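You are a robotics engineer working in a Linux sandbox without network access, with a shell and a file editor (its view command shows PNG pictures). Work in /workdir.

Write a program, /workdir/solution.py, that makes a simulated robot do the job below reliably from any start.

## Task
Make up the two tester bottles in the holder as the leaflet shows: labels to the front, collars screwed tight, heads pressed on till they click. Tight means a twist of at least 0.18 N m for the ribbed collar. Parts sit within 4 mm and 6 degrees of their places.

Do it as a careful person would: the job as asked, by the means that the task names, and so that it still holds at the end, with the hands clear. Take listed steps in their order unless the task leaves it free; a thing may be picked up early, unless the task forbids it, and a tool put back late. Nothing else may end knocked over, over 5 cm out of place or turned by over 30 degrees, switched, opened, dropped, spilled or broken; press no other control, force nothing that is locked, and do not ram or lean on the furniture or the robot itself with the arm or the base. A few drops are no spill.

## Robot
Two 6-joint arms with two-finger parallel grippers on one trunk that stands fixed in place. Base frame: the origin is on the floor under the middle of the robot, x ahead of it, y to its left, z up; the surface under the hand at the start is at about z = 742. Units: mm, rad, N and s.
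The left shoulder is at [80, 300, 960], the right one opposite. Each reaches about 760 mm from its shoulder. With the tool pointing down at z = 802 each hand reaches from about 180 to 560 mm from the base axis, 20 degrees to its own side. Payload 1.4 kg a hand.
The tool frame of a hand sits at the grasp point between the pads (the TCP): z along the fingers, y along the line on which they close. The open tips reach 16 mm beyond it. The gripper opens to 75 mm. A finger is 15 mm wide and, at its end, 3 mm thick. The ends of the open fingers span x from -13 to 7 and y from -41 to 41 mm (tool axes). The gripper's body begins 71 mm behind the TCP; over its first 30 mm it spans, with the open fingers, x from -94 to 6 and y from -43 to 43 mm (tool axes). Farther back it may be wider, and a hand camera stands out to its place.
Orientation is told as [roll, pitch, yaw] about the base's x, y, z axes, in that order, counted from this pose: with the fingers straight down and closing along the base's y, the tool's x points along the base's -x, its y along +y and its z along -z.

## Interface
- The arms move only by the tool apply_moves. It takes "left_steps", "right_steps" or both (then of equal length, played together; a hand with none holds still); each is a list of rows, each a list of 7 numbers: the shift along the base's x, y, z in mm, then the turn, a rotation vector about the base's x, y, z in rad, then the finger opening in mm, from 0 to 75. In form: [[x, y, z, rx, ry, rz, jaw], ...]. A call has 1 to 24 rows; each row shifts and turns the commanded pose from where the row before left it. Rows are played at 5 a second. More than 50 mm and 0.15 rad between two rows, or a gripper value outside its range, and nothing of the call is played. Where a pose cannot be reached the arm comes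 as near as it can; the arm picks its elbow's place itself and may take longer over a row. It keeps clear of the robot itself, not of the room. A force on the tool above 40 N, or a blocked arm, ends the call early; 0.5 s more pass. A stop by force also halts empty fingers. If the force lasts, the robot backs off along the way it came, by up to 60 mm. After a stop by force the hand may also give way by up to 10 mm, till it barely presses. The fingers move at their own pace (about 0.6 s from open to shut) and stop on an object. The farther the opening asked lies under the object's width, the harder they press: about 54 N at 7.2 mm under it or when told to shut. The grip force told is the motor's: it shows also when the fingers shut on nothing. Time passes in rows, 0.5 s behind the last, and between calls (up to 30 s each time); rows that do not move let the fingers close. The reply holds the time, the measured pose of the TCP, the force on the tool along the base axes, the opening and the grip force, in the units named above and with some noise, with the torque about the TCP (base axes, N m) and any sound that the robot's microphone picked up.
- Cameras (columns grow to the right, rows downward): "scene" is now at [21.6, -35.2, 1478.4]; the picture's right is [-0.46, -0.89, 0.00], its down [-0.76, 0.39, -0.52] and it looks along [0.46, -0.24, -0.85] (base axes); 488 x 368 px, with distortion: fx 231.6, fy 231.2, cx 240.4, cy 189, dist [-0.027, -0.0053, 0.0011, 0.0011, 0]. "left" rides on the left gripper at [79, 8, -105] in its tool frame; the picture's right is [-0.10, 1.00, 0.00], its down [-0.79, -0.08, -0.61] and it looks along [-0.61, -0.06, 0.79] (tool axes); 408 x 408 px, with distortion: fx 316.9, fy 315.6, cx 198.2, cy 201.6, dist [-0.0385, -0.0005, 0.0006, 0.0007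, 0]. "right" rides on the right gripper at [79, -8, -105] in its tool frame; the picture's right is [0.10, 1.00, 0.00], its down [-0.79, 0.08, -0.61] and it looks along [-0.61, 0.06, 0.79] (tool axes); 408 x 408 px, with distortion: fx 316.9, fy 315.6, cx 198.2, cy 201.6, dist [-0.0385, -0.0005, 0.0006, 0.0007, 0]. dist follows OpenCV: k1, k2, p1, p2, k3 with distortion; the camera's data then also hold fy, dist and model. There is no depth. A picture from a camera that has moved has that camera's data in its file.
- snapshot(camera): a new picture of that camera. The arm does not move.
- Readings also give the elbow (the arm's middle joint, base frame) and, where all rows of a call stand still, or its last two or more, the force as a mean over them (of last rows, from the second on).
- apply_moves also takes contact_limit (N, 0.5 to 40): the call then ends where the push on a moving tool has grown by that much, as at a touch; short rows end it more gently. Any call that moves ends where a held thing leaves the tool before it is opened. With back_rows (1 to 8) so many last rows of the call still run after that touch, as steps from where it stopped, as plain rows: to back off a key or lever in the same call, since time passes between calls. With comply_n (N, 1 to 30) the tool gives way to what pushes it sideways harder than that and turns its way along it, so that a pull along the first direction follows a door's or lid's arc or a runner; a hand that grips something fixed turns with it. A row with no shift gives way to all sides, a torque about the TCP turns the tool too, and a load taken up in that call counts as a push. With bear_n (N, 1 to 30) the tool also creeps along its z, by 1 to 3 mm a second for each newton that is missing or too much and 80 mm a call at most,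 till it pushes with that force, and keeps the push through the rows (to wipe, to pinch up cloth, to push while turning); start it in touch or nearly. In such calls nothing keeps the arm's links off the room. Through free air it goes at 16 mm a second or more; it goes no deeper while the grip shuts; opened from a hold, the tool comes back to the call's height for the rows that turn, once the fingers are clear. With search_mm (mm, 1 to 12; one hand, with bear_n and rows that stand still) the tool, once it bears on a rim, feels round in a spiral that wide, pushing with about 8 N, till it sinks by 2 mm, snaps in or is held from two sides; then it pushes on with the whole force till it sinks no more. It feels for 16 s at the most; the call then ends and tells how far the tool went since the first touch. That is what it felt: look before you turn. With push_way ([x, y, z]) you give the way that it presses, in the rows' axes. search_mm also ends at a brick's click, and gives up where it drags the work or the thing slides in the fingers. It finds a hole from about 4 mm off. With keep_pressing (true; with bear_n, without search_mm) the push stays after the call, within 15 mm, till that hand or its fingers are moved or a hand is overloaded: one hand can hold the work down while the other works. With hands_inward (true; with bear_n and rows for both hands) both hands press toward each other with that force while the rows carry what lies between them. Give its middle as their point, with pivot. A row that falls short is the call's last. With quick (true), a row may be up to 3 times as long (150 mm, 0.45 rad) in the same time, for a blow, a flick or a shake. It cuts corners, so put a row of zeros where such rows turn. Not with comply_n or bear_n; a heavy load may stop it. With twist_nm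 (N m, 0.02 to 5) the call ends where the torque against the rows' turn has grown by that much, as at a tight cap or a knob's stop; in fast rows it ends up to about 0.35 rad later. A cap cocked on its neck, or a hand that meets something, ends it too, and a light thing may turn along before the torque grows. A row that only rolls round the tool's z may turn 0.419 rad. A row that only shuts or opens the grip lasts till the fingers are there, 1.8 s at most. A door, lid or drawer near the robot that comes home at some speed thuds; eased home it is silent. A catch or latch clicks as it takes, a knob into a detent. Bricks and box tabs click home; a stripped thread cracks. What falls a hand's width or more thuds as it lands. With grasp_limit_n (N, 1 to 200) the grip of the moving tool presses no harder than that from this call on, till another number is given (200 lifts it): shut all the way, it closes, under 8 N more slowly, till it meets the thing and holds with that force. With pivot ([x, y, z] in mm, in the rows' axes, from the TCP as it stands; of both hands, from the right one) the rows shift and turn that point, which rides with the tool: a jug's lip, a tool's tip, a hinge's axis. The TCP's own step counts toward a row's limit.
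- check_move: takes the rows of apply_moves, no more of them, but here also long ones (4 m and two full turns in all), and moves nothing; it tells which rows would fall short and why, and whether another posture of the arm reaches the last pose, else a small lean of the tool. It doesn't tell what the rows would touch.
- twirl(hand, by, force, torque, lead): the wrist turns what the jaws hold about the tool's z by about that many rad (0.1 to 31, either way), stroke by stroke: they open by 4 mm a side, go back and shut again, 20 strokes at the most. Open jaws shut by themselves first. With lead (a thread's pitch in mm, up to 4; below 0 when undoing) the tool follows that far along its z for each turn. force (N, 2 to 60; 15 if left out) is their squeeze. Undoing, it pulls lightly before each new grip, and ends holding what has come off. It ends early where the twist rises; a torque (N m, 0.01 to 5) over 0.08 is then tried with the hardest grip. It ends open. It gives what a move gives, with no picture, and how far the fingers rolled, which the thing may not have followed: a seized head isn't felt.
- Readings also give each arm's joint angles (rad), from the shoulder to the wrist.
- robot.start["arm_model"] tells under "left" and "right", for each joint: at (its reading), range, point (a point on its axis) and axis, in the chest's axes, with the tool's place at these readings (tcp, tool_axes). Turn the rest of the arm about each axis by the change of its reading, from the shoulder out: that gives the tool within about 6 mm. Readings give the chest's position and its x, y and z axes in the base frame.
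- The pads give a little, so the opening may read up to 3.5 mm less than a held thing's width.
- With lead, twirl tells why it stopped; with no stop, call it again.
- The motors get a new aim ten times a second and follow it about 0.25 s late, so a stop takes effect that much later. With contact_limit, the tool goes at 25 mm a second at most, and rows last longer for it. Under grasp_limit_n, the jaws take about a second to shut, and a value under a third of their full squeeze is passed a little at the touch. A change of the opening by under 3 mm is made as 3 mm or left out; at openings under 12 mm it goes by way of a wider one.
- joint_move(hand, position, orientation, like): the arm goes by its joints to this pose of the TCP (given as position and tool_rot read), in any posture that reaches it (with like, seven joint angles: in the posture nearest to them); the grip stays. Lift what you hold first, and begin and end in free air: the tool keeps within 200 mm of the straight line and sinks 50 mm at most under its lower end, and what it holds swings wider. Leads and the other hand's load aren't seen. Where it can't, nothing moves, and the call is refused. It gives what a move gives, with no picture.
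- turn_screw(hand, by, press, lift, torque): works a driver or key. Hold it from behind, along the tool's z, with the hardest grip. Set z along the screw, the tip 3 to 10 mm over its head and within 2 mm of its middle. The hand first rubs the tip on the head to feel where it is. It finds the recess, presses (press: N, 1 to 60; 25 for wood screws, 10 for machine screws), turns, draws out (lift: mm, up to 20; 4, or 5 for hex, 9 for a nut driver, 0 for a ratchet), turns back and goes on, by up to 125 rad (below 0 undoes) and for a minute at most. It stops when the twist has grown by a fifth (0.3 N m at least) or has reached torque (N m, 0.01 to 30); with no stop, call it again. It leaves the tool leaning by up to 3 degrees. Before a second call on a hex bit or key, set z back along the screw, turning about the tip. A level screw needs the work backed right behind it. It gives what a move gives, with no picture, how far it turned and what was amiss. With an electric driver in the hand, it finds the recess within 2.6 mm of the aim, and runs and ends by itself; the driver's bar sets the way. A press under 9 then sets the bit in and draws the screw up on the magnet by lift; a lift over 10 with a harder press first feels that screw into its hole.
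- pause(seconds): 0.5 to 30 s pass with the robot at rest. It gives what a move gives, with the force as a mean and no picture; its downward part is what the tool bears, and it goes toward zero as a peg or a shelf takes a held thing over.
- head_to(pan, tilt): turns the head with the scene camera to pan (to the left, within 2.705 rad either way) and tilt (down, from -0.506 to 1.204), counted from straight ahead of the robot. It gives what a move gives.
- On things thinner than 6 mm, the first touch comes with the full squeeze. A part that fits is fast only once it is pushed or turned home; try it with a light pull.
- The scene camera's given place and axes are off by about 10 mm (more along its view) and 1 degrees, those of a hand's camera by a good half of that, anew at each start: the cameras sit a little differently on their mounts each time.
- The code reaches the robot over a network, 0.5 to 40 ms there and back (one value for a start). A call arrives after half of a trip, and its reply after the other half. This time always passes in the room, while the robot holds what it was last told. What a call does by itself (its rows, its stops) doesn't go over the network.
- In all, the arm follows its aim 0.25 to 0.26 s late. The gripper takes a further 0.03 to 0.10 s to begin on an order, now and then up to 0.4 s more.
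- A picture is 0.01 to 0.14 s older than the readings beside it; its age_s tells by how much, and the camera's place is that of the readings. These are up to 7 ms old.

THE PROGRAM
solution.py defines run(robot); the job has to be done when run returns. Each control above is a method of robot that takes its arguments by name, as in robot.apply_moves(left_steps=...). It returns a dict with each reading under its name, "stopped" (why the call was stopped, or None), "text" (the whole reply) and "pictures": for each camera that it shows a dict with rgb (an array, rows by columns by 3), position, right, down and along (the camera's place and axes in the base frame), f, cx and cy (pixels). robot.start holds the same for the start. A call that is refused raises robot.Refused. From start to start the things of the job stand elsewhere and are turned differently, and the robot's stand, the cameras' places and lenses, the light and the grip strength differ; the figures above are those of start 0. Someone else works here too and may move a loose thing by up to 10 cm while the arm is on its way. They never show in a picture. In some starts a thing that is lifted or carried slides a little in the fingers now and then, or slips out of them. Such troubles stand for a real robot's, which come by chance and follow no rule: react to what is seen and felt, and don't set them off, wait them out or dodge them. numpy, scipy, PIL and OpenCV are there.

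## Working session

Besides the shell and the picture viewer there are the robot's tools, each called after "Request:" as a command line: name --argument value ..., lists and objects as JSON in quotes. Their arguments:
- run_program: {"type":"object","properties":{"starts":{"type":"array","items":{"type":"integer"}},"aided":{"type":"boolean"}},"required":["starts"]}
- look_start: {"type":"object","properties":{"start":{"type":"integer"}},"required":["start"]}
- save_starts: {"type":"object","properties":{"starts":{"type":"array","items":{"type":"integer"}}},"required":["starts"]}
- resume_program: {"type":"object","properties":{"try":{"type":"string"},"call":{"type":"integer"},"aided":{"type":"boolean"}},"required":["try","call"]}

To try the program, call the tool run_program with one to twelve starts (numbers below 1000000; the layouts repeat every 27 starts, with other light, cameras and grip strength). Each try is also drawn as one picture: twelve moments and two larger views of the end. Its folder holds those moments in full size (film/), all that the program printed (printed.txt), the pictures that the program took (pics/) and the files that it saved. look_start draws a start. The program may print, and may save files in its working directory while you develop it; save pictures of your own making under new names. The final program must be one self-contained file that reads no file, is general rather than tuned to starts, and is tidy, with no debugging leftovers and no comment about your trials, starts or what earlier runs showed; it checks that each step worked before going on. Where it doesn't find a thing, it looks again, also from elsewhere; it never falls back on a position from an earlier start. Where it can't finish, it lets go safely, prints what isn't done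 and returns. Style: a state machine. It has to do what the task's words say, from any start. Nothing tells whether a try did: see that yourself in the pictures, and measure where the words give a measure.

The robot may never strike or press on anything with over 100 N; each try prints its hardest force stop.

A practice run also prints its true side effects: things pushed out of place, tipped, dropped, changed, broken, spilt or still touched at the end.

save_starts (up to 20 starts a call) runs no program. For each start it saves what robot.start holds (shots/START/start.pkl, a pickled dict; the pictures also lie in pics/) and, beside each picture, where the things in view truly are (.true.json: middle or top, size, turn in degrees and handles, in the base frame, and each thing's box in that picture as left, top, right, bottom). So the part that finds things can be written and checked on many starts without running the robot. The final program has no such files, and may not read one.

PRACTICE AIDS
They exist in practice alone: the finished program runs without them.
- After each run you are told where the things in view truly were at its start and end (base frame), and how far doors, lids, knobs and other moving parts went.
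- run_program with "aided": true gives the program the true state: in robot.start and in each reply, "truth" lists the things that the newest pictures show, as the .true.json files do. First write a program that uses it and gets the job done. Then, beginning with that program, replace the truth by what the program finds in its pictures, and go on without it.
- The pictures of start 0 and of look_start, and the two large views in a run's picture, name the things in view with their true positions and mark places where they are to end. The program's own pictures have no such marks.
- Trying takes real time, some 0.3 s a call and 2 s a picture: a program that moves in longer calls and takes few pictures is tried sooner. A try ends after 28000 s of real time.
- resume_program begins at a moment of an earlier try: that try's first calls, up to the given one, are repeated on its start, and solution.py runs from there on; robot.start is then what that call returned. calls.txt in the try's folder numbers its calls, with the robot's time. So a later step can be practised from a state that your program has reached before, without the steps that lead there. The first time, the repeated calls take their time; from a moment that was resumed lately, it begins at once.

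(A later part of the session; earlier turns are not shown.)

```bash
cd /workdir && cat src/f_planner.py src/g_hands.py
```

```text
# ------------------------------------------------------------------------------------- planning

WIDE_OPEN = 75.0


class Trouble(Exception):
    """Something did not go as planned; the job takes stock and tries again."""


@dataclass
class Hold:
    """How a kind of part is gripped: at what height and width, how hard, and where on the pads."""
    height: float
    width: float
    force: float
    pad: tuple
    azimuths: tuple = tuple(range(0, 360, 10))

    @property
    def opening(self):
        return self.width + 16

    def grips(self, leans=range(0, 61, 10)):
        """Tool poses in the part's frame, by lean and azimuth."""
        axes = leaning(np.array(self.azimuths) * DEG, np.array(leans)[:, None] * DEG)
        return shift(self.height * Z) @ axes @ shift(-np.array(self.pad))


@dataclass
class Step:
    """One part of the leaflet: its seat in the frame of its base, the heights above the seat at which it
    has to pass something narrow, and the height at which it rests until it is screwed or pressed home."""
    part: Thing
    hold: Hold
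    base: Thing
    seat: np.ndarray
    gates: tuple
    proud: float = 0.0
    placed: bool = False
    done: bool = False
    setbacks: int = 0

    def __str__(self):
        return f"{self.part.name} for the {self.base.name}"

    @property
    def entry(self):
        return self.gates[0]

    @property
    def goal(self):
        return self.base.pose @ self.seat

    @property
    def offset(self):
        return inverse(self.goal) @ self.part.pose

    def sits(self, proud=0.0):
        """Whether the part is at its seat, or at most so far above it."""
        middle = carry(self.offset, self.hold.height * Z) - self.hold.height * Z
        return (np.linalg.norm(middle[:2]) < 4 and -3 < middle[2] < proud + 3 and tilt(self.offset) < 6 * DEG
                and (self.part.shape.round or abs(heading(self.offset)) < 5 * DEG))


@dataclass
class Transfer:
    """An arm and a grip that bring a part to its seat, or else to a stop on the table for a new grip."""
    arm: Arm
    grip: np.ndarray
    stop: np.ndarray = None


def backed_off(tool, mm=45):
    """Where the tool comes from and leaves to: back along the fingers and somewhat up."""
    return shift(mm * unit(0.6 * Z - z_axis(tool))) @ tool


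def finger_balls(opening):
    return np.vstack([shape.balls + [0, side * opening / 2, 0, 0] for side, shape in FINGERS.items()])


class Planner:
    JOINT_WEIGHTS = np.array([450, 400, 350, 220, 170, 100])
    HOVER = 12.0

    def __init__(self, world):
        self.world = world

    def obstacles(self, without=()):
        """The bodies to stay well clear of, and the floors that fingertips may come close to."""
        world = self.world
        flat = [(TABLE, world.table), (BOTTLE_BOARD, world.bottle_board), (RACK_BOARD, world.pump_board)]
        walls = world.scenery([*without, *(thing for _, thing in flat)])
        return (walls + [(RACK, world.pump_board.pose)] * world.pump_board.known,
                [(shape, thing.pose) for shape, thing in flat if thing.known])

    @staticmethod
    def gap_to(bodies, centres, radii, limit):
        result = np.full(centres.shape[:-2], float(limit))
        for shape, T in bodies:
            result = np.minimum(result, (shape.distance(carry(inverse(T), centres), radii + limit) - radii).min(-1))
        return result

    def clearance(self, arm, joints, opening=None, touching=(), alone=False, limit=60):
        """The arm's room at many joint readings: to walls, and to floors and the bodies it is to touch."""
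        held = [thing for thing in self.world.things if thing.hand is arm]
        opening = arm.gap if opening is None else opening
        hand = np.vstack([finger_balls(opening)] + [shape.balls + [0, 0, 0, 4] for shape in (PALM, HAND_CAMERA)]
                         + [np.column_stack([carry(thing.local, thing.shape.balls[:, :3]), thing.shape.balls[:, 3]])
                            for thing in held if thing not in touching])
        frames = arm.frames(joints)
        centres = np.concatenate([carry(frames[-1], hand[:, :3])]
                                 + [carry(frame, link.balls[:, :3]) for link, frame in zip(LINKS, frames[1:])], -2)
        radii = np.concatenate([hand[:, 3]] + [link.balls[:, 3] for link in LINKS])
        walls, floors = self.obstacles([*held, *touching])
        walls += [] if alone else self.world.other(arm).bulk()
        floors += [(thing.shape, thing.pose) for thing in touching if thing not in held]
        own_post = self.gap_to([(SHOULDER_POST, arm.foot)], centres[..., :len(hand), :], hand[:, 3], limit)
        return (np.where(own_post > 0, self.gap_to(walls, centres, radii, limit), own_post),
                self.gap_to(floors, centres, radii, limit))

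    @staticmethod
    def strain(arm, tools):
        """How awkward tool poses are for an arm; infinite out of reach."""
        joints = arm.solve(tools)
        room = joint_room(joints)
        cost = 0.15 / np.maximum(room, 0.01) + 0.3 * (joints[..., 4] - np.pi / 2) ** 2 + 0.15 * joints[..., 5] ** 2
        return np.where(room > 0.07, cost, np.inf)

    def handling_cost(self, arm, tools, rise, hold, touching):
        """Cost of gripping or letting go at tool poses, with the ways in and out; infinite where it can't be."""
        ways = np.stack([tools, backed_off(tools, 20), backed_off(tools), shift(rise / 2 * Z) @ tools, shift(rise * Z) @ tools])
        cost = self.strain(arm, ways).max(0)
        able = np.isfinite(cost)
        if able.any():
            walls, floors = np.min(self.clearance(arm, arm.solve(ways[:, able]), hold.opening, touching, True, 20), 1)
            shut = finger_balls(hold.width)
            floors = np.minimum(floors, self.gap_to(self.obstacles()[1], carry(tools[able], shut[:, :3]), shut[:, 3], 20))
            cost[able] += np.where((walls > 1.5) & (floors > 0), 8 / np.maximum(walls, 1) + 3 / np.clip(floors, 0.3, 3) - 1, np.inf)
        return cost

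    def lift_height(self, part):
        """How far a part has to rise to be free of what stands close around it."""
        heights = np.arange(25.0, 200, 5)
        centres = carry(shift(heights[:, None] * Z) @ part.pose, part.shape.balls[:, :3])
        caught = self.gap_to(self.obstacles([part])[0], centres, part.shape.balls[:, 3], 10) < 4
        return heights[caught].max() + 12 if caught.any() else heights[0]

    def transfer(self, step, barred=()):
        """The next grip on a part: the first of the cheapest chain of grips that ends at its seat."""
        part, hold = step.part, step.hold
        leans = np.arange(0, 61, 10) if tilt(part.pose) < 40 * DEG else np.arange(-100, 101, 20)
        grips, lift = hold.grips(leans), self.lift_height(part)
        ease = (((leans - 30) / 40) ** 2).clip(0, 1)[:, None]
        arms = list(self.world.arms.values())
        picks = np.array([self.handling_cost(arm, part.pose @ grips, lift, hold, [part]) + ease for arm in arms])
        for arm, tool in barred:
            picks[arms.index(arm)] += 3 * (np.linalg.norm((part.pose @ grips - tool)[..., :3, :3], axis=(2, 3)) < 0.5)
        seats = np.array([self.handling_cost(arm, step.goal @ grips, step.entry + self.HOVER, hold,
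                                             self.world.stack_on(step.base) + [part]) for arm in arms])
        if part.shape.round:
            seats = np.broadcast_to(seats.min(2, keepdims=True), seats.shape)
        stops, onward = [None], seats[None]
        if (picks + seats).min() > 7:
            stops = self.stops(part)
            at_stops = np.stack([self.handling_cost(arm, stops[:, None, None] @ grips, 30, hold, [part])
                                 for arm in arms], 1)
            onward = seats
            for _ in range(3):
                after = 2 + (at_stops + onward).min((1, 2, 3), keepdims=True)
                onward = np.minimum(seats, (at_stops + after).min(0))
            stops, onward = [None, *stops], np.concatenate([seats[None], at_stops + after])
        if not np.isfinite((picks + onward).min()):
            raise Trouble(f"no grip brings the {part.name} to its place")
        stop, arm, lean, azimuth = np.unravel_index((picks + onward).argmin(), onward.shape)
        return Transfer(arms[arm], grips[lean, azimuth], stops[stop])

    def stroke(self, step):
        """An arm and a row of grips, clockwise about the seat, with which a part is screwed on."""
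        tools, options = shift(origin(step.goal)) @ step.hold.grips(range(10, 61, 10))[:, ::-1], []
        for arm in self.world.arms.values():
            cost = self.handling_cost(arm, tools, step.proud, step.hold, self.world.stack_on(step.base))
            for count in range(4, 13):
                windows = (np.arange(cost.shape[1])[:, None] + np.arange(count)) % cost.shape[1]
                total = cost[:, windows].max(-1) + 30 / count
                lean, first = np.unravel_index(total.argmin(), total.shape)
                options.append((total.min(), arm, tools[lean, windows[first]]))
        cost, arm, tools = min(options, key=lambda option: option[0])
        if not np.isfinite(cost):
            raise Trouble(f"no room to turn the {step.part.name}")
        return arm, tools

    def free_spots(self, part):
        """Places on the table, in front of the work, with room all around."""
        top = origin(self.world.table.pose)[2]
        spots = np.array([(x, y, top) for x in range(230, 420, 30) for y in range(-360, 361, 30)], float)
        walls, floors = self.obstacles([part])
        need = 45 + np.ptp(carry(part.pose, part.shape.corners)[:, :2], axis=0).max() / 2
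        return spots[self.gap_to(walls + floors[1:], spots[:, None] + 4 * Z, np.zeros(1), need) >= need]

    def stops(self, part):
        """Poses on the table in which a part can be put down to take a new grip."""
        spots = self.free_spots(part)
        spots = [spots[np.linalg.norm(spots[:, :2] - wish, axis=1).argmin()]
                 for wish in ((340, 240), (280, 0), (340, -240)) if len(spots)]
        attitudes = [np.eye(4)]
        return np.array([shift(spot) @ turn(Z, angle * DEG) @ attitude
                         for spot in spots for attitude in attitudes for angle in range(0, 360, 30)]).reshape(-1, 4, 4)

    def nearest_stop(self, part, hold):
        """The pose on the table that a held part is most easily put down in."""
        stops = self.stops(part)
        cost = self.handling_cost(part.hand, stops @ inverse(part.local), 30, hold, [part])
        if not np.isfinite(cost).any():
            raise Trouble(f"no room to put the {part.name} down")
        return stops[cost.argmin()]

    def route(self, arm, goal, margin):
        """Joint waypoints to a goal that keep a margin from everything, but for the first and last stretch."""
        ends = np.array([arm.joints, goal])
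        at_ends = np.minimum(*self.clearance(arm, ends, limit=margin))

        def distance(a, b):
            return np.linalg.norm((a - b) * self.JOINT_WEIGHTS, axis=-1)

        def free(joints):
            need = np.minimum(margin, (at_ends - 2 + 0.1 * distance(joints[:, None], ends)).min(1))
            return np.minimum(*self.clearance(arm, joints, limit=margin)) >= need

        def passable(a, b):
            return free(np.linspace(a, b, int(distance(a, b) / 12) + 2)).all()

        if passable(*ends):
            return ends
        random, tools = self.world.random, arm.frames(ends)[-1]
        inward = unit((origin(arm.foot) - origin(tools)) * [1, 1, 0])
        vias = [shift(up * Z + back * inward) @ tools for up in (0, 60, 130, 220) for back in (0, 70, 150) if up or back]
        between = arm.frames(np.linspace(*ends, 60))[-1]
        vias.append(stepped(between, random.normal((0, -0.1, 0, -70, 0, 90), (0.1, 0.2, 0.2, 70, 70, 70), (60, 6))))
        vias = arm.solve(np.vstack(vias))
        vias = vias[joint_room(vias) > 0.05]
        nodes = np.vstack([ends, vias[free(vias)]])
        lengths, checked = distance(nodes[:, None], nodes) + 40, set()
        for _ in range(400):
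            before = dijkstra(lengths, indices=1, return_predecessors=True)[1]
            if before[0] < 0:
                break
            chain = [0]
            while chain[-1] != 1:
                chain.append(before[chain[-1]])
            for a, b in zip(chain, chain[1:]):
                if (a, b) not in checked and not passable(nodes[a], nodes[b]):
                    lengths[a, b] = lengths[b, a] = 0
                    break
                checked.add((a, b))
            else:
                return nodes[chain]
        raise Trouble(f"no free way for the {arm.name} arm")

    def viewpoint(self, arm, points, azimuth, distance, margin, dip=35 * DEG, behind=()):
        """A tool pose whose camera sees the points, looking as nearly as may be from the wished side and distance."""
        ranges, dips, azimuths = (grid.ravel() for grid in np.meshgrid(
            distance * np.array([0.85, 1, 1.2, 1.5, 1.9]), np.arange(5, 66, 12) * DEG, azimuth + np.arange(-120, 121, 15) * DEG))
        cameras = leaning(azimuths, 52 * DEG - dips) @ arm.camera_mount
        eyes = points.mean(0) - ranges[:, None] * z_axis(cameras)
        tools = pose(cameras[:, :3, :3], eyes) @ inverse(arm.camera_mount)
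        cost = (self.strain(arm, tools) + 2.5 * np.abs(np.log(ranges / distance))
                + 1.5 * (azimuths - azimuth) ** 2 + 2 * (dips - dip) ** 2)
        able = np.flatnonzero(np.isfinite(cost))
        able = able[np.minimum(*self.clearance(arm, arm.solve(tools[able]), WIDE_OPEN, limit=margin)) >= margin]
        able = able[np.argsort(cost[able])][:40]
        if not len(able):
            return None
        bodies = self.world.scenery(behind) + self.world.other(arm).bulk()
        hidden = [np.mean(cast(bodies, eye, unit(points - eye))[0] < np.linalg.norm(points - eye, axis=1) - 3) for eye in eyes[able]]
        return tools[able[np.argmin(cost[able] + 6 * np.array(hidden))]]

# --------------------------------------------------------------------------------------- moving

class Hand:
    """Moves one arm and its fingers. Poses are the tool's true ones, as far as the world knows them."""
    ROWS = 24
    GIVE_PER_NM = 1 / np.array([80, 80, 80, 10, 10, 10]) + Arm.SAG_PER_NM

    def __init__(self, robot, planner, arm):
        self.robot, self.planner, self.world, self.arm = robot, planner, planner.world, arm
        self.aim, self.opening, self.reply = arm.read_pose, WIDE_OPEN, robot.start
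        self.clicked = False

    @property
    def load(self):
        return next((thing for thing in self.world.things if thing.hand is self.arm), None)

    def play(self, aims, **options):
        """Leads the commanded pose through some aims, a row for each."""
        poses = np.array([self.aim, *aims])
        rows = [[*map(float, step[3:]), *map(float, step[:3]), float(self.opening)]
                for step in step_between(poses[:-1], poses[1:])]
        for first in range(0, len(rows), self.ROWS):
            self.reply = self.robot.apply_moves(**{self.arm.name + "_steps": rows[first:first + self.ROWS]}, **options)
            for arm in self.world.arms.values():
                arm.take_readings(self.reply)
            self.clicked |= any(sound in str(self.reply.get("heard")) for sound in ("snap", "click"))
            if self.reply["stopped"] or "short" in self.reply["text"]:
                self.aim = self.arm.read_pose
                raise Trouble(f"the {self.arm.name} arm {self.reply['stopped'] or 'fell short'}")
        self.aim = poses[-1]

    def lag(self):
        """How far the tool stands from its aim: under 3 mm in free air, more where it touches something."""
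        return np.linalg.norm(origin(self.aim) - origin(self.arm.read_pose))

    def bearing(self):
        """The force with which the tool presses down."""
        return self.reply[self.arm.name + "_contact_force"][2]

    def follow(self, joints, stride, **options):
        """Moves along a close row of joint readings, by up to stride mm a row and gentler at both ends."""
        joints = np.vstack([joints_for(self.arm.side, self.aim), joints])
        if joint_room(joints).min() < min(0, joint_room(joints[0])):
            raise Trouble(f"the {self.arm.name} arm is at the end of its reach")
        poses = link_frames(self.arm.side, joints)[-1]
        pieces = step_between(poses[:-1], poses[1:])
        lengths = np.maximum(np.linalg.norm(pieces[:, 3:], axis=1), 330 * np.linalg.norm(pieces[:, :3], axis=1))
        covered = np.concatenate([[0], np.cumsum(lengths)])
        pace = np.ones(int(covered[-1] / stride) + 2)
        pace[[0, -1]] = 0.5
        marks = np.cumsum(pace) / pace.sum() * covered[-1]
        self.play(link_frames(self.arm.side, np.column_stack([np.interp(marks, covered, joint) for joint in joints.T]))[-1], **options)
        if self.lag() < 3:
            self.aim = stepped(self.aim, 0.3 * step_between(self.aim, self.arm.read_pose))

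    def move(self, tool, stride=12):
        """Moves straight to a pose."""
        start = self.arm.frames(joints_for(self.arm.side, self.aim))[-1]
        self.follow(self.arm.solve(stepped(start, np.linspace(0, 1, 30)[1:, None] * step_between(start, tool))), stride)

    def settle(self, tool, within):
        """Moves to a pose and works off what the joints' friction leaves over; it stays higher if it bears on something."""
        for _ in range(4):
            self.move(tool, 8)
            if self.bearing() > 7:
                tool = shift(1.5 * Z) @ tool
            elif np.linalg.norm((origin(tool) - origin(self.arm.pose)) * [1, 1, 0.5]) < within:
                break

    def twist(self, tools, stride, torque):
        """Turns what is gripped along a row of poses; tells whether the twist rose to the torque."""
        try:
            self.follow(self.arm.solve(tools[1:]), stride, twist_nm=torque)
        except Trouble:
            if "torque" not in (self.reply["stopped"] or ""):
                raise
            return True
        return False

    def press(self, tool, newtons):
        """Presses straight down through a pose, harder and harder, until it clicks or the force is reached.
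        The aim leads by what each soft joint gives, so that the tool does not swerve."""
        arm = self.arm
        for push in np.arange(1.0, 30, 1.5):
            if self.clicked or self.bearing() > newtons:
                break
            sunk = np.clip(origin(tool)[2] - origin(arm.pose)[2], -10, 20)
            torques = push * np.concatenate([np.cross(Z, origin(arm.pose)), -Z]) @ arm.joint_twists() / 1000
            self.follow([arm.solve(shift(-sunk * Z) @ tool) + self.GIVE_PER_NM * torques], 10)
        self.move(tool)

    def margin(self):
        """The room to keep on a free way, given how well the hand's place among the things is known."""
        return 15 + 3 * np.linalg.norm(self.world.doubt(self.world.holder, self.arm, self.arm.pose)[3:])

    def sweep(self, waypoints, stride=40):
        """Moves through free air by the joints, after which the tool stands at its aim."""
        self.follow(np.vstack([np.linspace(a, b, 40)[1:] for a, b in zip(waypoints, waypoints[1:])]), stride)
        lag = self.lag()
        if lag > 3:
            self.aim = self.arm.read_pose
        return lag

    def travel(self, tool):
        """Goes to a pose on a free way."""
        for _ in range(2):
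            if self.sweep(self.planner.route(self.arm, self.arm.solve(tool), self.margin()), 28 if self.load else 40) < 6:
                return
        raise Trouble(f"the {self.arm.name} arm is held up")

    def rest_pose(self, azimuth):
        return self.arm.foot @ turn(Z, azimuth) @ shift((270, 0, 80)) @ leaning(0, 15 * DEG)

    def tuck(self):
        """Draws the hand up and in, then swings it aside: safe before anything is known of the bench."""
        side = self.arm.side
        poses = np.array([self.rest_pose(-side * self.arm.joints[0]), self.rest_pose(side * 50 * DEG)])
        self.sweep([self.arm.joints, *joints_for(side, poses)])

    def park(self):
        home = self.rest_pose(self.arm.side * 50 * DEG)
        if np.linalg.norm(origin(home) - origin(self.arm.pose)) > 60:
            self.travel(home)

    def open(self, opening):
        if self.opening != opening:
            self.opening = opening
            self.play([self.aim] * 2)

    def shut(self, force):
        self.opening = 0.0
        self.play([self.aim] * 3, grasp_limit_n=force)
```

```bash
cd /workdir && cat src/d_world.py src/h_eyes.py
```

```text
# --------------------------------------------------------------------------------------- world

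BENCH_FRONT = 170.0
COLOURS = ("green", "pink")


class Thing:
    """Something on the bench. Its pose counts from the hand that holds it, or else from the room."""

    def __init__(self, world, name, shape):
        self.world, self.name, self.shape = world, name, shape
        self.slot = world.allot(np.zeros(6))
        self.nominal, self.hand, self.known = np.eye(4), None, False

    @property
    def local(self):
        return self.nominal @ from_twist(self.world.state[self.slot])

    @property
    def pose(self):
        return self.hand.pose @ self.local if self.hand else self.local

    def bodies(self):
        return [(self.shape, self.pose)]

    def jacobian(self):
        result = self.hand.jacobian() if self.hand else np.zeros((6, len(self.world.state)))
        result[:, self.slot] = adjoint(self.pose)
        return result


class Arm:
    """An arm's readings and the errors that lie between them and its true pose."""
    PLAY = np.array([0.08, 0.08, 0.1, 0.14, 0.14, 0.2]) * DEG
    SAG_PER_NM = np.array([0, 0.02, 0.02, 0.33, 0.8, 0]) * DEG

    def __init__(self, world, name, start):
        self.world, self.name, self.side = world, name, 1 if name == "left" else -1
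        self.zeros = world.allot(np.array([1, 1, 1, 2.5, 2.5, 2.5]) * DEG)
        self.sag = world.allot(np.array([0, 0.05, 0.08, 0.3, 0.5, 0]) * DEG)
        self.play = world.allot(self.PLAY)
        self.footing = world.allot(spread((0.4, 0.8, 0.4), 8))
        self.mount = world.allot(spread(0.35, (4, 4, 7)))
        self.foot = shift(SHOULDER_AXIS * [1, self.side, 1])
        self.joints = None
        self.take_readings(start)
        self.read_mount = inverse(self.read_pose) @ Picture(name, start["pictures"][name]).read_pose

    def take_readings(self, reply):
        axes = Rotation.from_euler("xyz", reply[self.name + "_tool_rot"]).as_matrix()
        self.gap = reply[self.name + "_finger_gap"]
        self.move_to(pose(axes, reply[self.name + "_position"]) @ POINTING_DOWN)

    def move_to(self, read_pose):
        joints = joints_for(self.side, read_pose)
        if self.joints is not None:
            travel = np.abs(joints - self.joints)
            self.world.fade(self.play, self.PLAY, np.exp(-(travel + 0.3 * travel.max()) / 0.15 - 0.004))
        self.read_pose, self.joints = read_pose, joints

    def joint_errors(self, joints):
        state = self.world.state
        return state[self.zeros] + state[self.play] + (self.SAG_PER_NM + state[self.sag]) * gravity_torques(self.side, joints)

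    def stand(self):
        return self.foot @ from_twist(self.world.state[self.footing]) @ inverse(self.foot)

    def frames(self, joints):
        """True frames of the links and the tool at these joint readings."""
        stand = self.stand()
        return [stand @ frame for frame in link_frames(self.side, joints + self.joint_errors(joints))]

    def solve(self, tool):
        """Joint readings at which the tool truly has this pose."""
        joints = joints_for(self.side, inverse(self.stand()) @ tool)
        return joints - self.joint_errors(joints - self.world.state[self.zeros])

    @property
    def pose(self):
        return self.frames(self.joints)[-1]

    def bearing(self, point):
        x, y, _ = point - origin(self.foot)
        return np.arctan2(y, x)

    @property
    def camera_mount(self):
        return self.read_mount @ from_twist(self.world.state[self.mount])

    def bodies(self):
        """The fingers, whose outline the arm's own camera is set by."""
        tool = self.pose
        return [(shape, tool @ shift(side * self.gap / 2 * Y)) for side, shape in FINGERS.items()]

    def bulk(self):
        frames = self.frames(self.joints)
        return self.bodies() + [(PALM, frames[-1]), (HAND_CAMERA, frames[-1]), *zip(LINKS, frames[1:])]

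    def joint_twists(self):
        frames = self.frames(self.joints)
        axes = (-self.side * Z, Y, Y, Y, -self.side * X, -self.side * Z)
        return np.column_stack([adjoint(frame)[:, :3] @ axis for frame, axis in zip(frames[:5] + frames[4:5], axes)])

    def jacobian(self):
        by_joint = self.joint_twists()
        result = np.zeros((6, len(self.world.state)))
        result[:, self.zeros] = result[:, self.play] = by_joint
        result[:, self.sag] = by_joint * gravity_torques(self.side, self.joints)
        result[:, self.footing] = adjoint(self.foot)
        return result


@dataclass
class Match:
    """How many edge points of a thing were due in a picture, and what share of them was there."""
    due: int = 0
    share: float = 0.0

    @property
    def sure(self):
        return self.due >= 30 and self.share >= 0.72

    @property
    def good(self):
        return self.due >= 10 and self.share >= 0.55

    @property
    def bad(self):
        return self.due >= 10 and self.share < 0.4


class World:
    """Kalman filter over the errors of arms and cameras and the poses of the things."""

    def __init__(self, start):
        self.state, self.covariance = np.zeros(0), np.zeros((0, 0))
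        self.random = np.random.default_rng(0)
        self.arms = {name: Arm(self, name, start) for name in ("left", "right")}
        self.head_mount = self.allot(spread(0.9, (7, 7, 12)))
        self.things = []
        self.table = self.add("table", TABLE)
        self.holder = self.add("holder", HOLDER)
        self.bottle_board = self.add("bottle board", BOTTLE_BOARD)
        self.pump_board = self.add("pump board", PUMP_BOARD)
        self.fixtures = [self.holder, self.bottle_board, self.pump_board]
        self.bottles = [self.add(colour + " bottle", bottle_shape(colour)) for colour in COLOURS]
        self.rings = [self.add(colour + " ring", ring_shape(colour)) for colour in COLOURS]
        self.pumps, self.collars, self.heads = ([self.add(name, shape) for _ in COLOURS] for name, shape in
                                                (("pump", PUMP), ("collar", COLLAR), ("head", HEAD)))
        self.put(self.table, shift(742 * Z), spread(0, (0, 0, 8)))

    def allot(self, deviations):
        first = len(self.state)
        self.state = np.pad(self.state, (0, len(deviations)))
        self.covariance = np.diag(np.concatenate([np.diag(self.covariance), deviations ** 2]))
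        return slice(first, len(self.state))

    def add(self, name, shape):
        self.things.append(Thing(self, name, shape))
        return self.things[-1]

    def other(self, arm):
        return self.arms["right" if arm.side > 0 else "left"]

    def stack_on(self, base):
        """A base with the parts that stand in line with it."""
        return [thing for thing in self.things if thing.known and not thing.hand
                and np.linalg.norm((origin(thing.pose) - origin(base.pose))[:2]) < 15]

    def remember(self):
        return self.state.copy(), self.covariance.copy(), [(t.nominal, t.hand, t.known) for t in self.things]

    def recall(self, memory):
        self.state, self.covariance = memory[0].copy(), memory[1].copy()
        for thing, kept in zip(self.things, memory[2]):
            thing.nominal, thing.hand, thing.known = kept

    def fade(self, slot, deviations, kept):
        self.state[slot] *= kept
        self.covariance[slot] *= kept[:, None]
        self.covariance[:, slot] *= kept
        self.covariance[slot, slot] += np.diag(deviations ** 2 * (1 - kept ** 2))

    def loosen(self, thing, deviations, frame=None):
        """Admits that a thing may have moved by so much, along and about the axes of a frame."""
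        into = np.eye(6) if frame is None else adjoint(inverse(thing.pose) @ frame)
        self.covariance[thing.slot, thing.slot] += into * deviations ** 2 @ into.T

    def jostle(self, things, deviations, frame):
        """Admits that some things may have moved together."""
        into = np.zeros((len(self.state), 6))
        for thing in things:
            into[thing.slot] = adjoint(inverse(thing.pose) @ frame)
        self.covariance = self.covariance + into * deviations ** 2 @ into.T

    def put(self, thing, at, deviations, beside=None, hand=None, frame=None):
        """Takes a thing to be at a pose, known that well from another thing or arm, or from the room."""
        follows = beside.jacobian() if beside else np.zeros((6, len(self.state)))
        change = np.eye(len(self.state))
        change[thing.slot] = adjoint(inverse(at)) @ (follows - hand.jacobian() if hand else follows)
        self.covariance = change @ self.covariance @ change.T
        self.state[thing.slot] = 0
        thing.nominal, thing.hand, thing.known = inverse(hand.pose) @ at if hand else at, hand, True
        self.loosen(thing, deviations, frame)

    def lose(self, thing, near):
        """Takes a thing to be missing; its pose only tells where to begin the search."""
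        self.put(thing, near, spread(0, 0))
        thing.known = False

    def on_bench(self, spots):
        """Whether spots lie on the clear part of the bench, between the robot and the leaflet."""
        behind = (spots - origin(self.holder.pose)[:2]) @ self.holder.pose[:2, 0] * self.holder.known
        return (spots[..., 0] > BENCH_FRONT) & (behind < BACKDROP.corners[:, 0].min() - 20)

    def resting(self, shape, attitudes, spots, headings):
        """Poses of a shape that lies in these attitudes with its middle over these spots: on the table,
        on a board, or propped on a board's edge."""
        poses = turn(Z, headings) @ attitudes
        ground = np.column_stack([spots, np.full(len(spots), origin(self.table.pose)[2])])
        poses = shift(ground - carry(poses, shape.middle) * [1, 1, 0]) @ poses
        radius = shape.corners[:, 1].max()
        for board in (self.bottle_board, self.pump_board):
            if not board.known or len(shape.balls) == 0:
                continue
            sides = board.shape.box[[0, 1, 3, 4]] @ inverse(board.pose)
            beyond = ground @ sides[:, :3].T + sides[:, 3]
            outward, beyond = sides[beyond.argmax(1), :3], beyond.max(1)
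            propped = (0 < beyond) & (beyond < radius) & (tilt(poses) < 0.1) & shape.round
            slope = propped * np.arctan(BOARD_TOP / (0.9 * radius + np.abs(beyond)))
            rise = np.where(beyond <= 0, BOARD_TOP, radius * np.sin(slope))
            poses = stepped(poses, np.hstack([np.cross(Z, outward) * slope[:, None], np.outer(rise, Z)]))
        return poses

    def set_down(self, thing, at, mm):
        """Takes a thing to rest about there; only away from the boards' edges it surely lies level."""
        level = tilt(at) < 0.02 and not any(
            board.known and abs(np.max(board.shape.box[[0, 1, 3, 4]] @ inverse(board.pose) @ at[:, 3]) - 9) < 16
            for board in (self.bottle_board, self.pump_board) if thing not in self.fixtures + self.bottles)
        sway, rise = (0.1, 0.15) if level else (10, 3)
        self.put(thing, at, spread((sway, sway, 20), (mm, mm, rise)), beside=self.table, frame=shift(origin(at)))

    def relative(self, thing, other, frame):
        return adjoint(inverse(frame)) @ (thing.jacobian() - other.jacobian())

    def doubt(self, thing, other, frame):
        """Standard deviations of a thing's pose against another, as a twist in a frame."""
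        rows = self.relative(thing, other, frame)
        return np.sqrt(np.maximum(np.diag(rows @ self.covariance @ rows.T), 0))

    def tie(self, thing, other, at, deviations, frame=None):
        """Uses the knowledge that another thing keeps this one so near to a pose."""
        frame = at if frame is None else frame
        rows = self.relative(thing, other, frame)
        error = to_twist(inverse(frame) @ at @ inverse(thing.pose) @ frame)
        gain = self.covariance @ rows.T @ np.linalg.inv(rows @ self.covariance @ rows.T + np.diag(deviations ** 2))
        self.state = self.state + gain @ error
        self.covariance = self.covariance - gain @ rows @ self.covariance

    def camera_pose(self, picture):
        if picture.camera in self.arms:
            return self.arms[picture.camera].pose @ self.arms[picture.camera].camera_mount
        return picture.read_pose @ from_twist(self.state[self.head_mount])

    def camera_jacobian(self, picture):
        arm = self.arms.get(picture.camera)
        result = arm.jacobian() if arm else np.zeros((6, len(self.state)))
        result[:, arm.mount if arm else self.head_mount] = adjoint(self.camera_pose(picture))
        return result

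    def scenery(self, without=()):
        bodies = [(thing.shape, thing.pose) for thing in self.things if thing.known and thing not in without]
        return bodies + [(BACKDROP, self.holder.pose)] * self.holder.known

    def in_sight(self, camera, without=()):
        """All bodies that may show in a camera's pictures."""
        return self.scenery(without) + [body for arm in self.arms.values() for body in arm.bulk()
                                        if arm.name != camera or body[0] is not HAND_CAMERA]

    def outline(self, picture, subjects):
        """The subjects' outline, the subject of each of its points, and how the state moves the points."""
        bodies = [(index, body) for index, subject in enumerate(subjects) for body in subject.bodies()]
        outline = Outline(picture, self.camera_pose(picture), [body for _, body in bodies], self.in_sight(picture.camera),
                          [carry(arm.pose, (-15, 0, -18)) for arm in self.arms.values() if arm not in subjects])
        subject_of = np.array([index for index, _ in bodies])[outline.owner]
        camera = self.camera_jacobian(picture)
        motion = np.zeros((len(outline), 2, len(self.state)))
        for index, subject in enumerate(subjects):
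            motion[subject_of == index] = outline.by_twist[subject_of == index] @ (subject.jacobian() - camera)
        return outline, subject_of, motion

    def seek(self, picture, subjects):
        """Moves the state, within its doubt, to where the subjects roughly match the picture."""
        outline, subject_of, motion = self.outline(picture, subjects)
        share = np.minimum(1, 90 / np.bincount(subject_of, minlength=1).clip(1))[subject_of]
        rows = np.flatnonzero(self.random.random(len(outline)) < share)
        if len(rows) < 8:
            return
        values, vectors = np.linalg.eigh(self.covariance)
        root = vectors * np.sqrt(np.maximum(values, 0))
        moves, sizes, ways = np.linalg.svd(motion[rows].reshape(2 * len(rows), -1) @ root, full_matrices=False)
        moves, ways = (moves * sizes)[:, :12], ways[:12]
        pixels = np.percentile(np.abs(moves), 95, axis=0)
        if pixels[0] < 1:
            return
        trials = self.random.normal(size=(1200, 12)) * 1.3 * (pixels > 0.5)
        for _ in range(7):
            trials[0] = trials.mean(0)
            width = np.max(trials.std(0) * pixels)
            placed = outline.pixel[rows] + (trials @ moves.T).reshape(len(trials), -1, 2)
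            scores = outline.rough_match(rows, placed, np.clip(width / 3, 0.8, 5)).sum(1) - 0.5 * np.sum(trials ** 2, 1)
            best = trials[np.argsort(-scores)[:16]]
            if width < 1:
                break
            scatter = 0.45 * best.std(0) + 0.15 * trials.std(0)
            trials = best[self.random.integers(16, size=400) ** 2 // 16] + self.random.normal(size=(400, 12)) * scatter
        self.state = self.state + root @ (best[:4].mean(0) @ ways)

    def refine(self, picture, subjects, prior, width):
        """One robust step of the iterated update. Gives the pictures's information and the matches."""
        outline, subject_of, motion = self.outline(picture, subjects)
        size = len(self.state)
        if not len(outline):
            return np.zeros((size, size)), [Match() for _ in subjects]
        offsets, merits = outline.crossings(width)
        member = subject_of[:, None] == np.arange(len(subjects))
        swelling = member * outline.outward[:, None]
        rows = np.hstack([np.einsum("ni,nij->nj", outline.normal, motion), swelling])
        covariance = np.pad(self.covariance, (0, len(subjects)))
        covariance[size:, size:] = np.eye(len(subjects)) * 0.2 ** 2
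        variance = (0.25 ** 2 + (0.15 * picture.focal[0] / outline.reach) ** 2) * (2 + member.sum(0) / 25)[subject_of]
        change = np.pad(self.state - prior, (0, len(subjects)))
        offsets = offsets + (rows @ change)[:, None]
        each = np.arange(len(outline))
        for tolerance in np.geomspace(width / 2, 0.6, 5):
            misses = offsets - (rows @ change)[:, None]
            slack = np.hypot(tolerance, 0.25 * picture.focal[0] / outline.reach)
            votes = merits / (1 + (misses / slack[:, None]) ** 2 / 2) ** 2
            pick = votes.argmax(1)
            weighted = rows.T * (votes[each, pick] / variance)
            information = weighted @ rows
            change = covariance @ np.linalg.solve(np.eye(len(change)) + information @ covariance,
                                                  weighted @ offsets[each, pick])
        self.state = prior + change[:size]
        found = np.minimum(votes[each, pick] / 0.4, 1)
        own = information[size:, size:] + np.linalg.inv(covariance[size:, size:])
        information = information[:size, :size] - information[:size, size:] @ np.linalg.solve(own, information[size:, :size])
        return information, [Match(int(m.sum()), float(found[m].sum() / max(m.sum(), 1))) for m in member.T]

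    def observe(self, picture, subjects, seek=True):
        """Updates the filter from a picture of things or own fingers, leaving out those that don't match."""
        prior, matches = self.state, {}
        while subjects:
            if seek:
                self.seek(picture, subjects)
            for width in (5, 3, 3) if seek else (7, 5, 3, 3):
                information, found = self.refine(picture, subjects, prior, width)
            matches.update(zip(subjects, found))
            doubtful = [s for s in subjects if matches[s].due and not matches[s].good]
            if not doubtful:
                updated = self.covariance @ np.linalg.inv(np.eye(len(prior)) + information @ self.covariance)
                self.covariance = (updated + updated.T) / 2
                break
            self.state = prior
            subjects = [s for s in subjects if matches[s].good]
        return matches


# -------------------------------------------------------------------------------------- looking

class Eyes:
    """Takes pictures, keeps the world up to date with them, and searches for what is missing."""

    def __init__(self, robot, planner, hands):
        self.robot, self.planner, self.world, self.hands = robot, planner, planner.world, hands
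        self.picture = None

    def snapshot(self, camera):
        self.picture = Picture(camera, self.robot.snapshot(camera=camera)["pictures"][camera])
        arm = self.world.arms.get(camera)
        if arm:
            arm.move_to(self.picture.read_pose @ inverse(arm.read_mount))
        return self.picture

    def look(self, camera):
        """Updates all known things from a new picture and tells how each matched."""
        known = [thing for thing in self.world.things if thing.known and thing is not self.world.table]
        matches = collections.defaultdict(Match, self.world.observe(self.snapshot(camera), known))
        for bottle in self.world.bottles:
            if matches[bottle].share > 0.4 and self.label_is_behind(bottle):
                self.world.put(bottle, bottle.pose @ turn(Z, np.pi), spread(0, 0), beside=bottle, hand=bottle.hand)
        return matches

    def label_is_behind(self, bottle):
        """Whether the latest picture shows a bottle's label on the side that is taken for its back."""
        picture, camera = self.picture, self.world.camera_pose(self.picture)
        facing = unit(carry(inverse(bottle.pose), origin(camera)) - 80 * Z)[0]
        patch = carry(bottle.pose, [(19.5 * np.sign(facing), y, z) for y in (-10, 0, 10) for z in range(60, 100, 7)])
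        sight, pixels = patch - origin(camera), picture.project(carry(inverse(camera), patch))
        depth = cast(self.world.in_sight(picture.camera, [bottle]), origin(camera), unit(sight), shrink=-4)[0]
        shown = picture.shows(pixels) & (depth > np.linalg.norm(sight, axis=1))
        if abs(facing) < 0.3 or shown.sum() < 9:
            return False
        dye = sample(picture.tone, pixels[shown, None])[:, 0, 1] / PAINT_TONE[bottle.shape.paint, 1]
        return np.mean(dye > 0.55 if facing < 0 else np.abs(dye) < 0.3) > 0.8

    def track(self, thing, camera, slack, frame):
        """Looks at a thing that may have shifted by the slack; tells how it matched."""
        world = self.world
        match = self.look(camera)[thing]
        if match.due >= 10 and match.share < 0.78:
            memory = world.remember()
            world.loosen(thing, slack, frame)
            shifted = world.observe(self.picture, [thing])[thing]
            if shifted.good and shifted.share > match.share + 0.08 and shifted.due > 0.7 * match.due:
                return shifted
            world.recall(memory)
        return match

    def confirm(self, thing, at, deviations, beside, frame=None):
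        """Tries whether the latest picture shows a thing at about this pose, and enters it there if so."""
        memory = self.world.remember()
        self.world.put(thing, at, deviations, beside, frame=frame)
        if self.world.observe(self.picture, [thing])[thing].sure:
            return True
        self.world.recall(memory)
        return False

    def find(self, thing, near, radius):
        """Looks for a thing in the latest picture."""
        return Finder(self.world, self.picture).find(thing, near, radius)

    def turn_head(self, point):
        self.robot.head_to(pan=float(np.arctan2(point[1], point[0])), tilt=1.0)

    def go_and_look(self, arm, points, azimuth=None, distance=280, dip=45 * DEG, behind=()):
        """Brings a hand's camera to see some points; gives the matches, none if there is no such view."""
        hand, points = self.hands[arm], np.atleast_2d(points)
        azimuth = arm.bearing(points.mean(0)) if azimuth is None else azimuth
        tool = self.planner.viewpoint(arm, points, azimuth, distance, hand.margin() + 10, dip, behind)
        if tool is None:
            return collections.defaultdict(Match)
        hand.travel(tool)
        hand.open(WIDE_OPEN)
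        return self.look(arm.name)

    def set_camera(self, arm):
        """Finds how a hand's camera sits on its mount from the outline of the fingers."""
        good = False
        for opening in (35, WIDE_OPEN):
            self.hands[arm].open(opening)
            good |= self.world.observe(self.snapshot(arm.name), [arm])[arm].good
        return good
```

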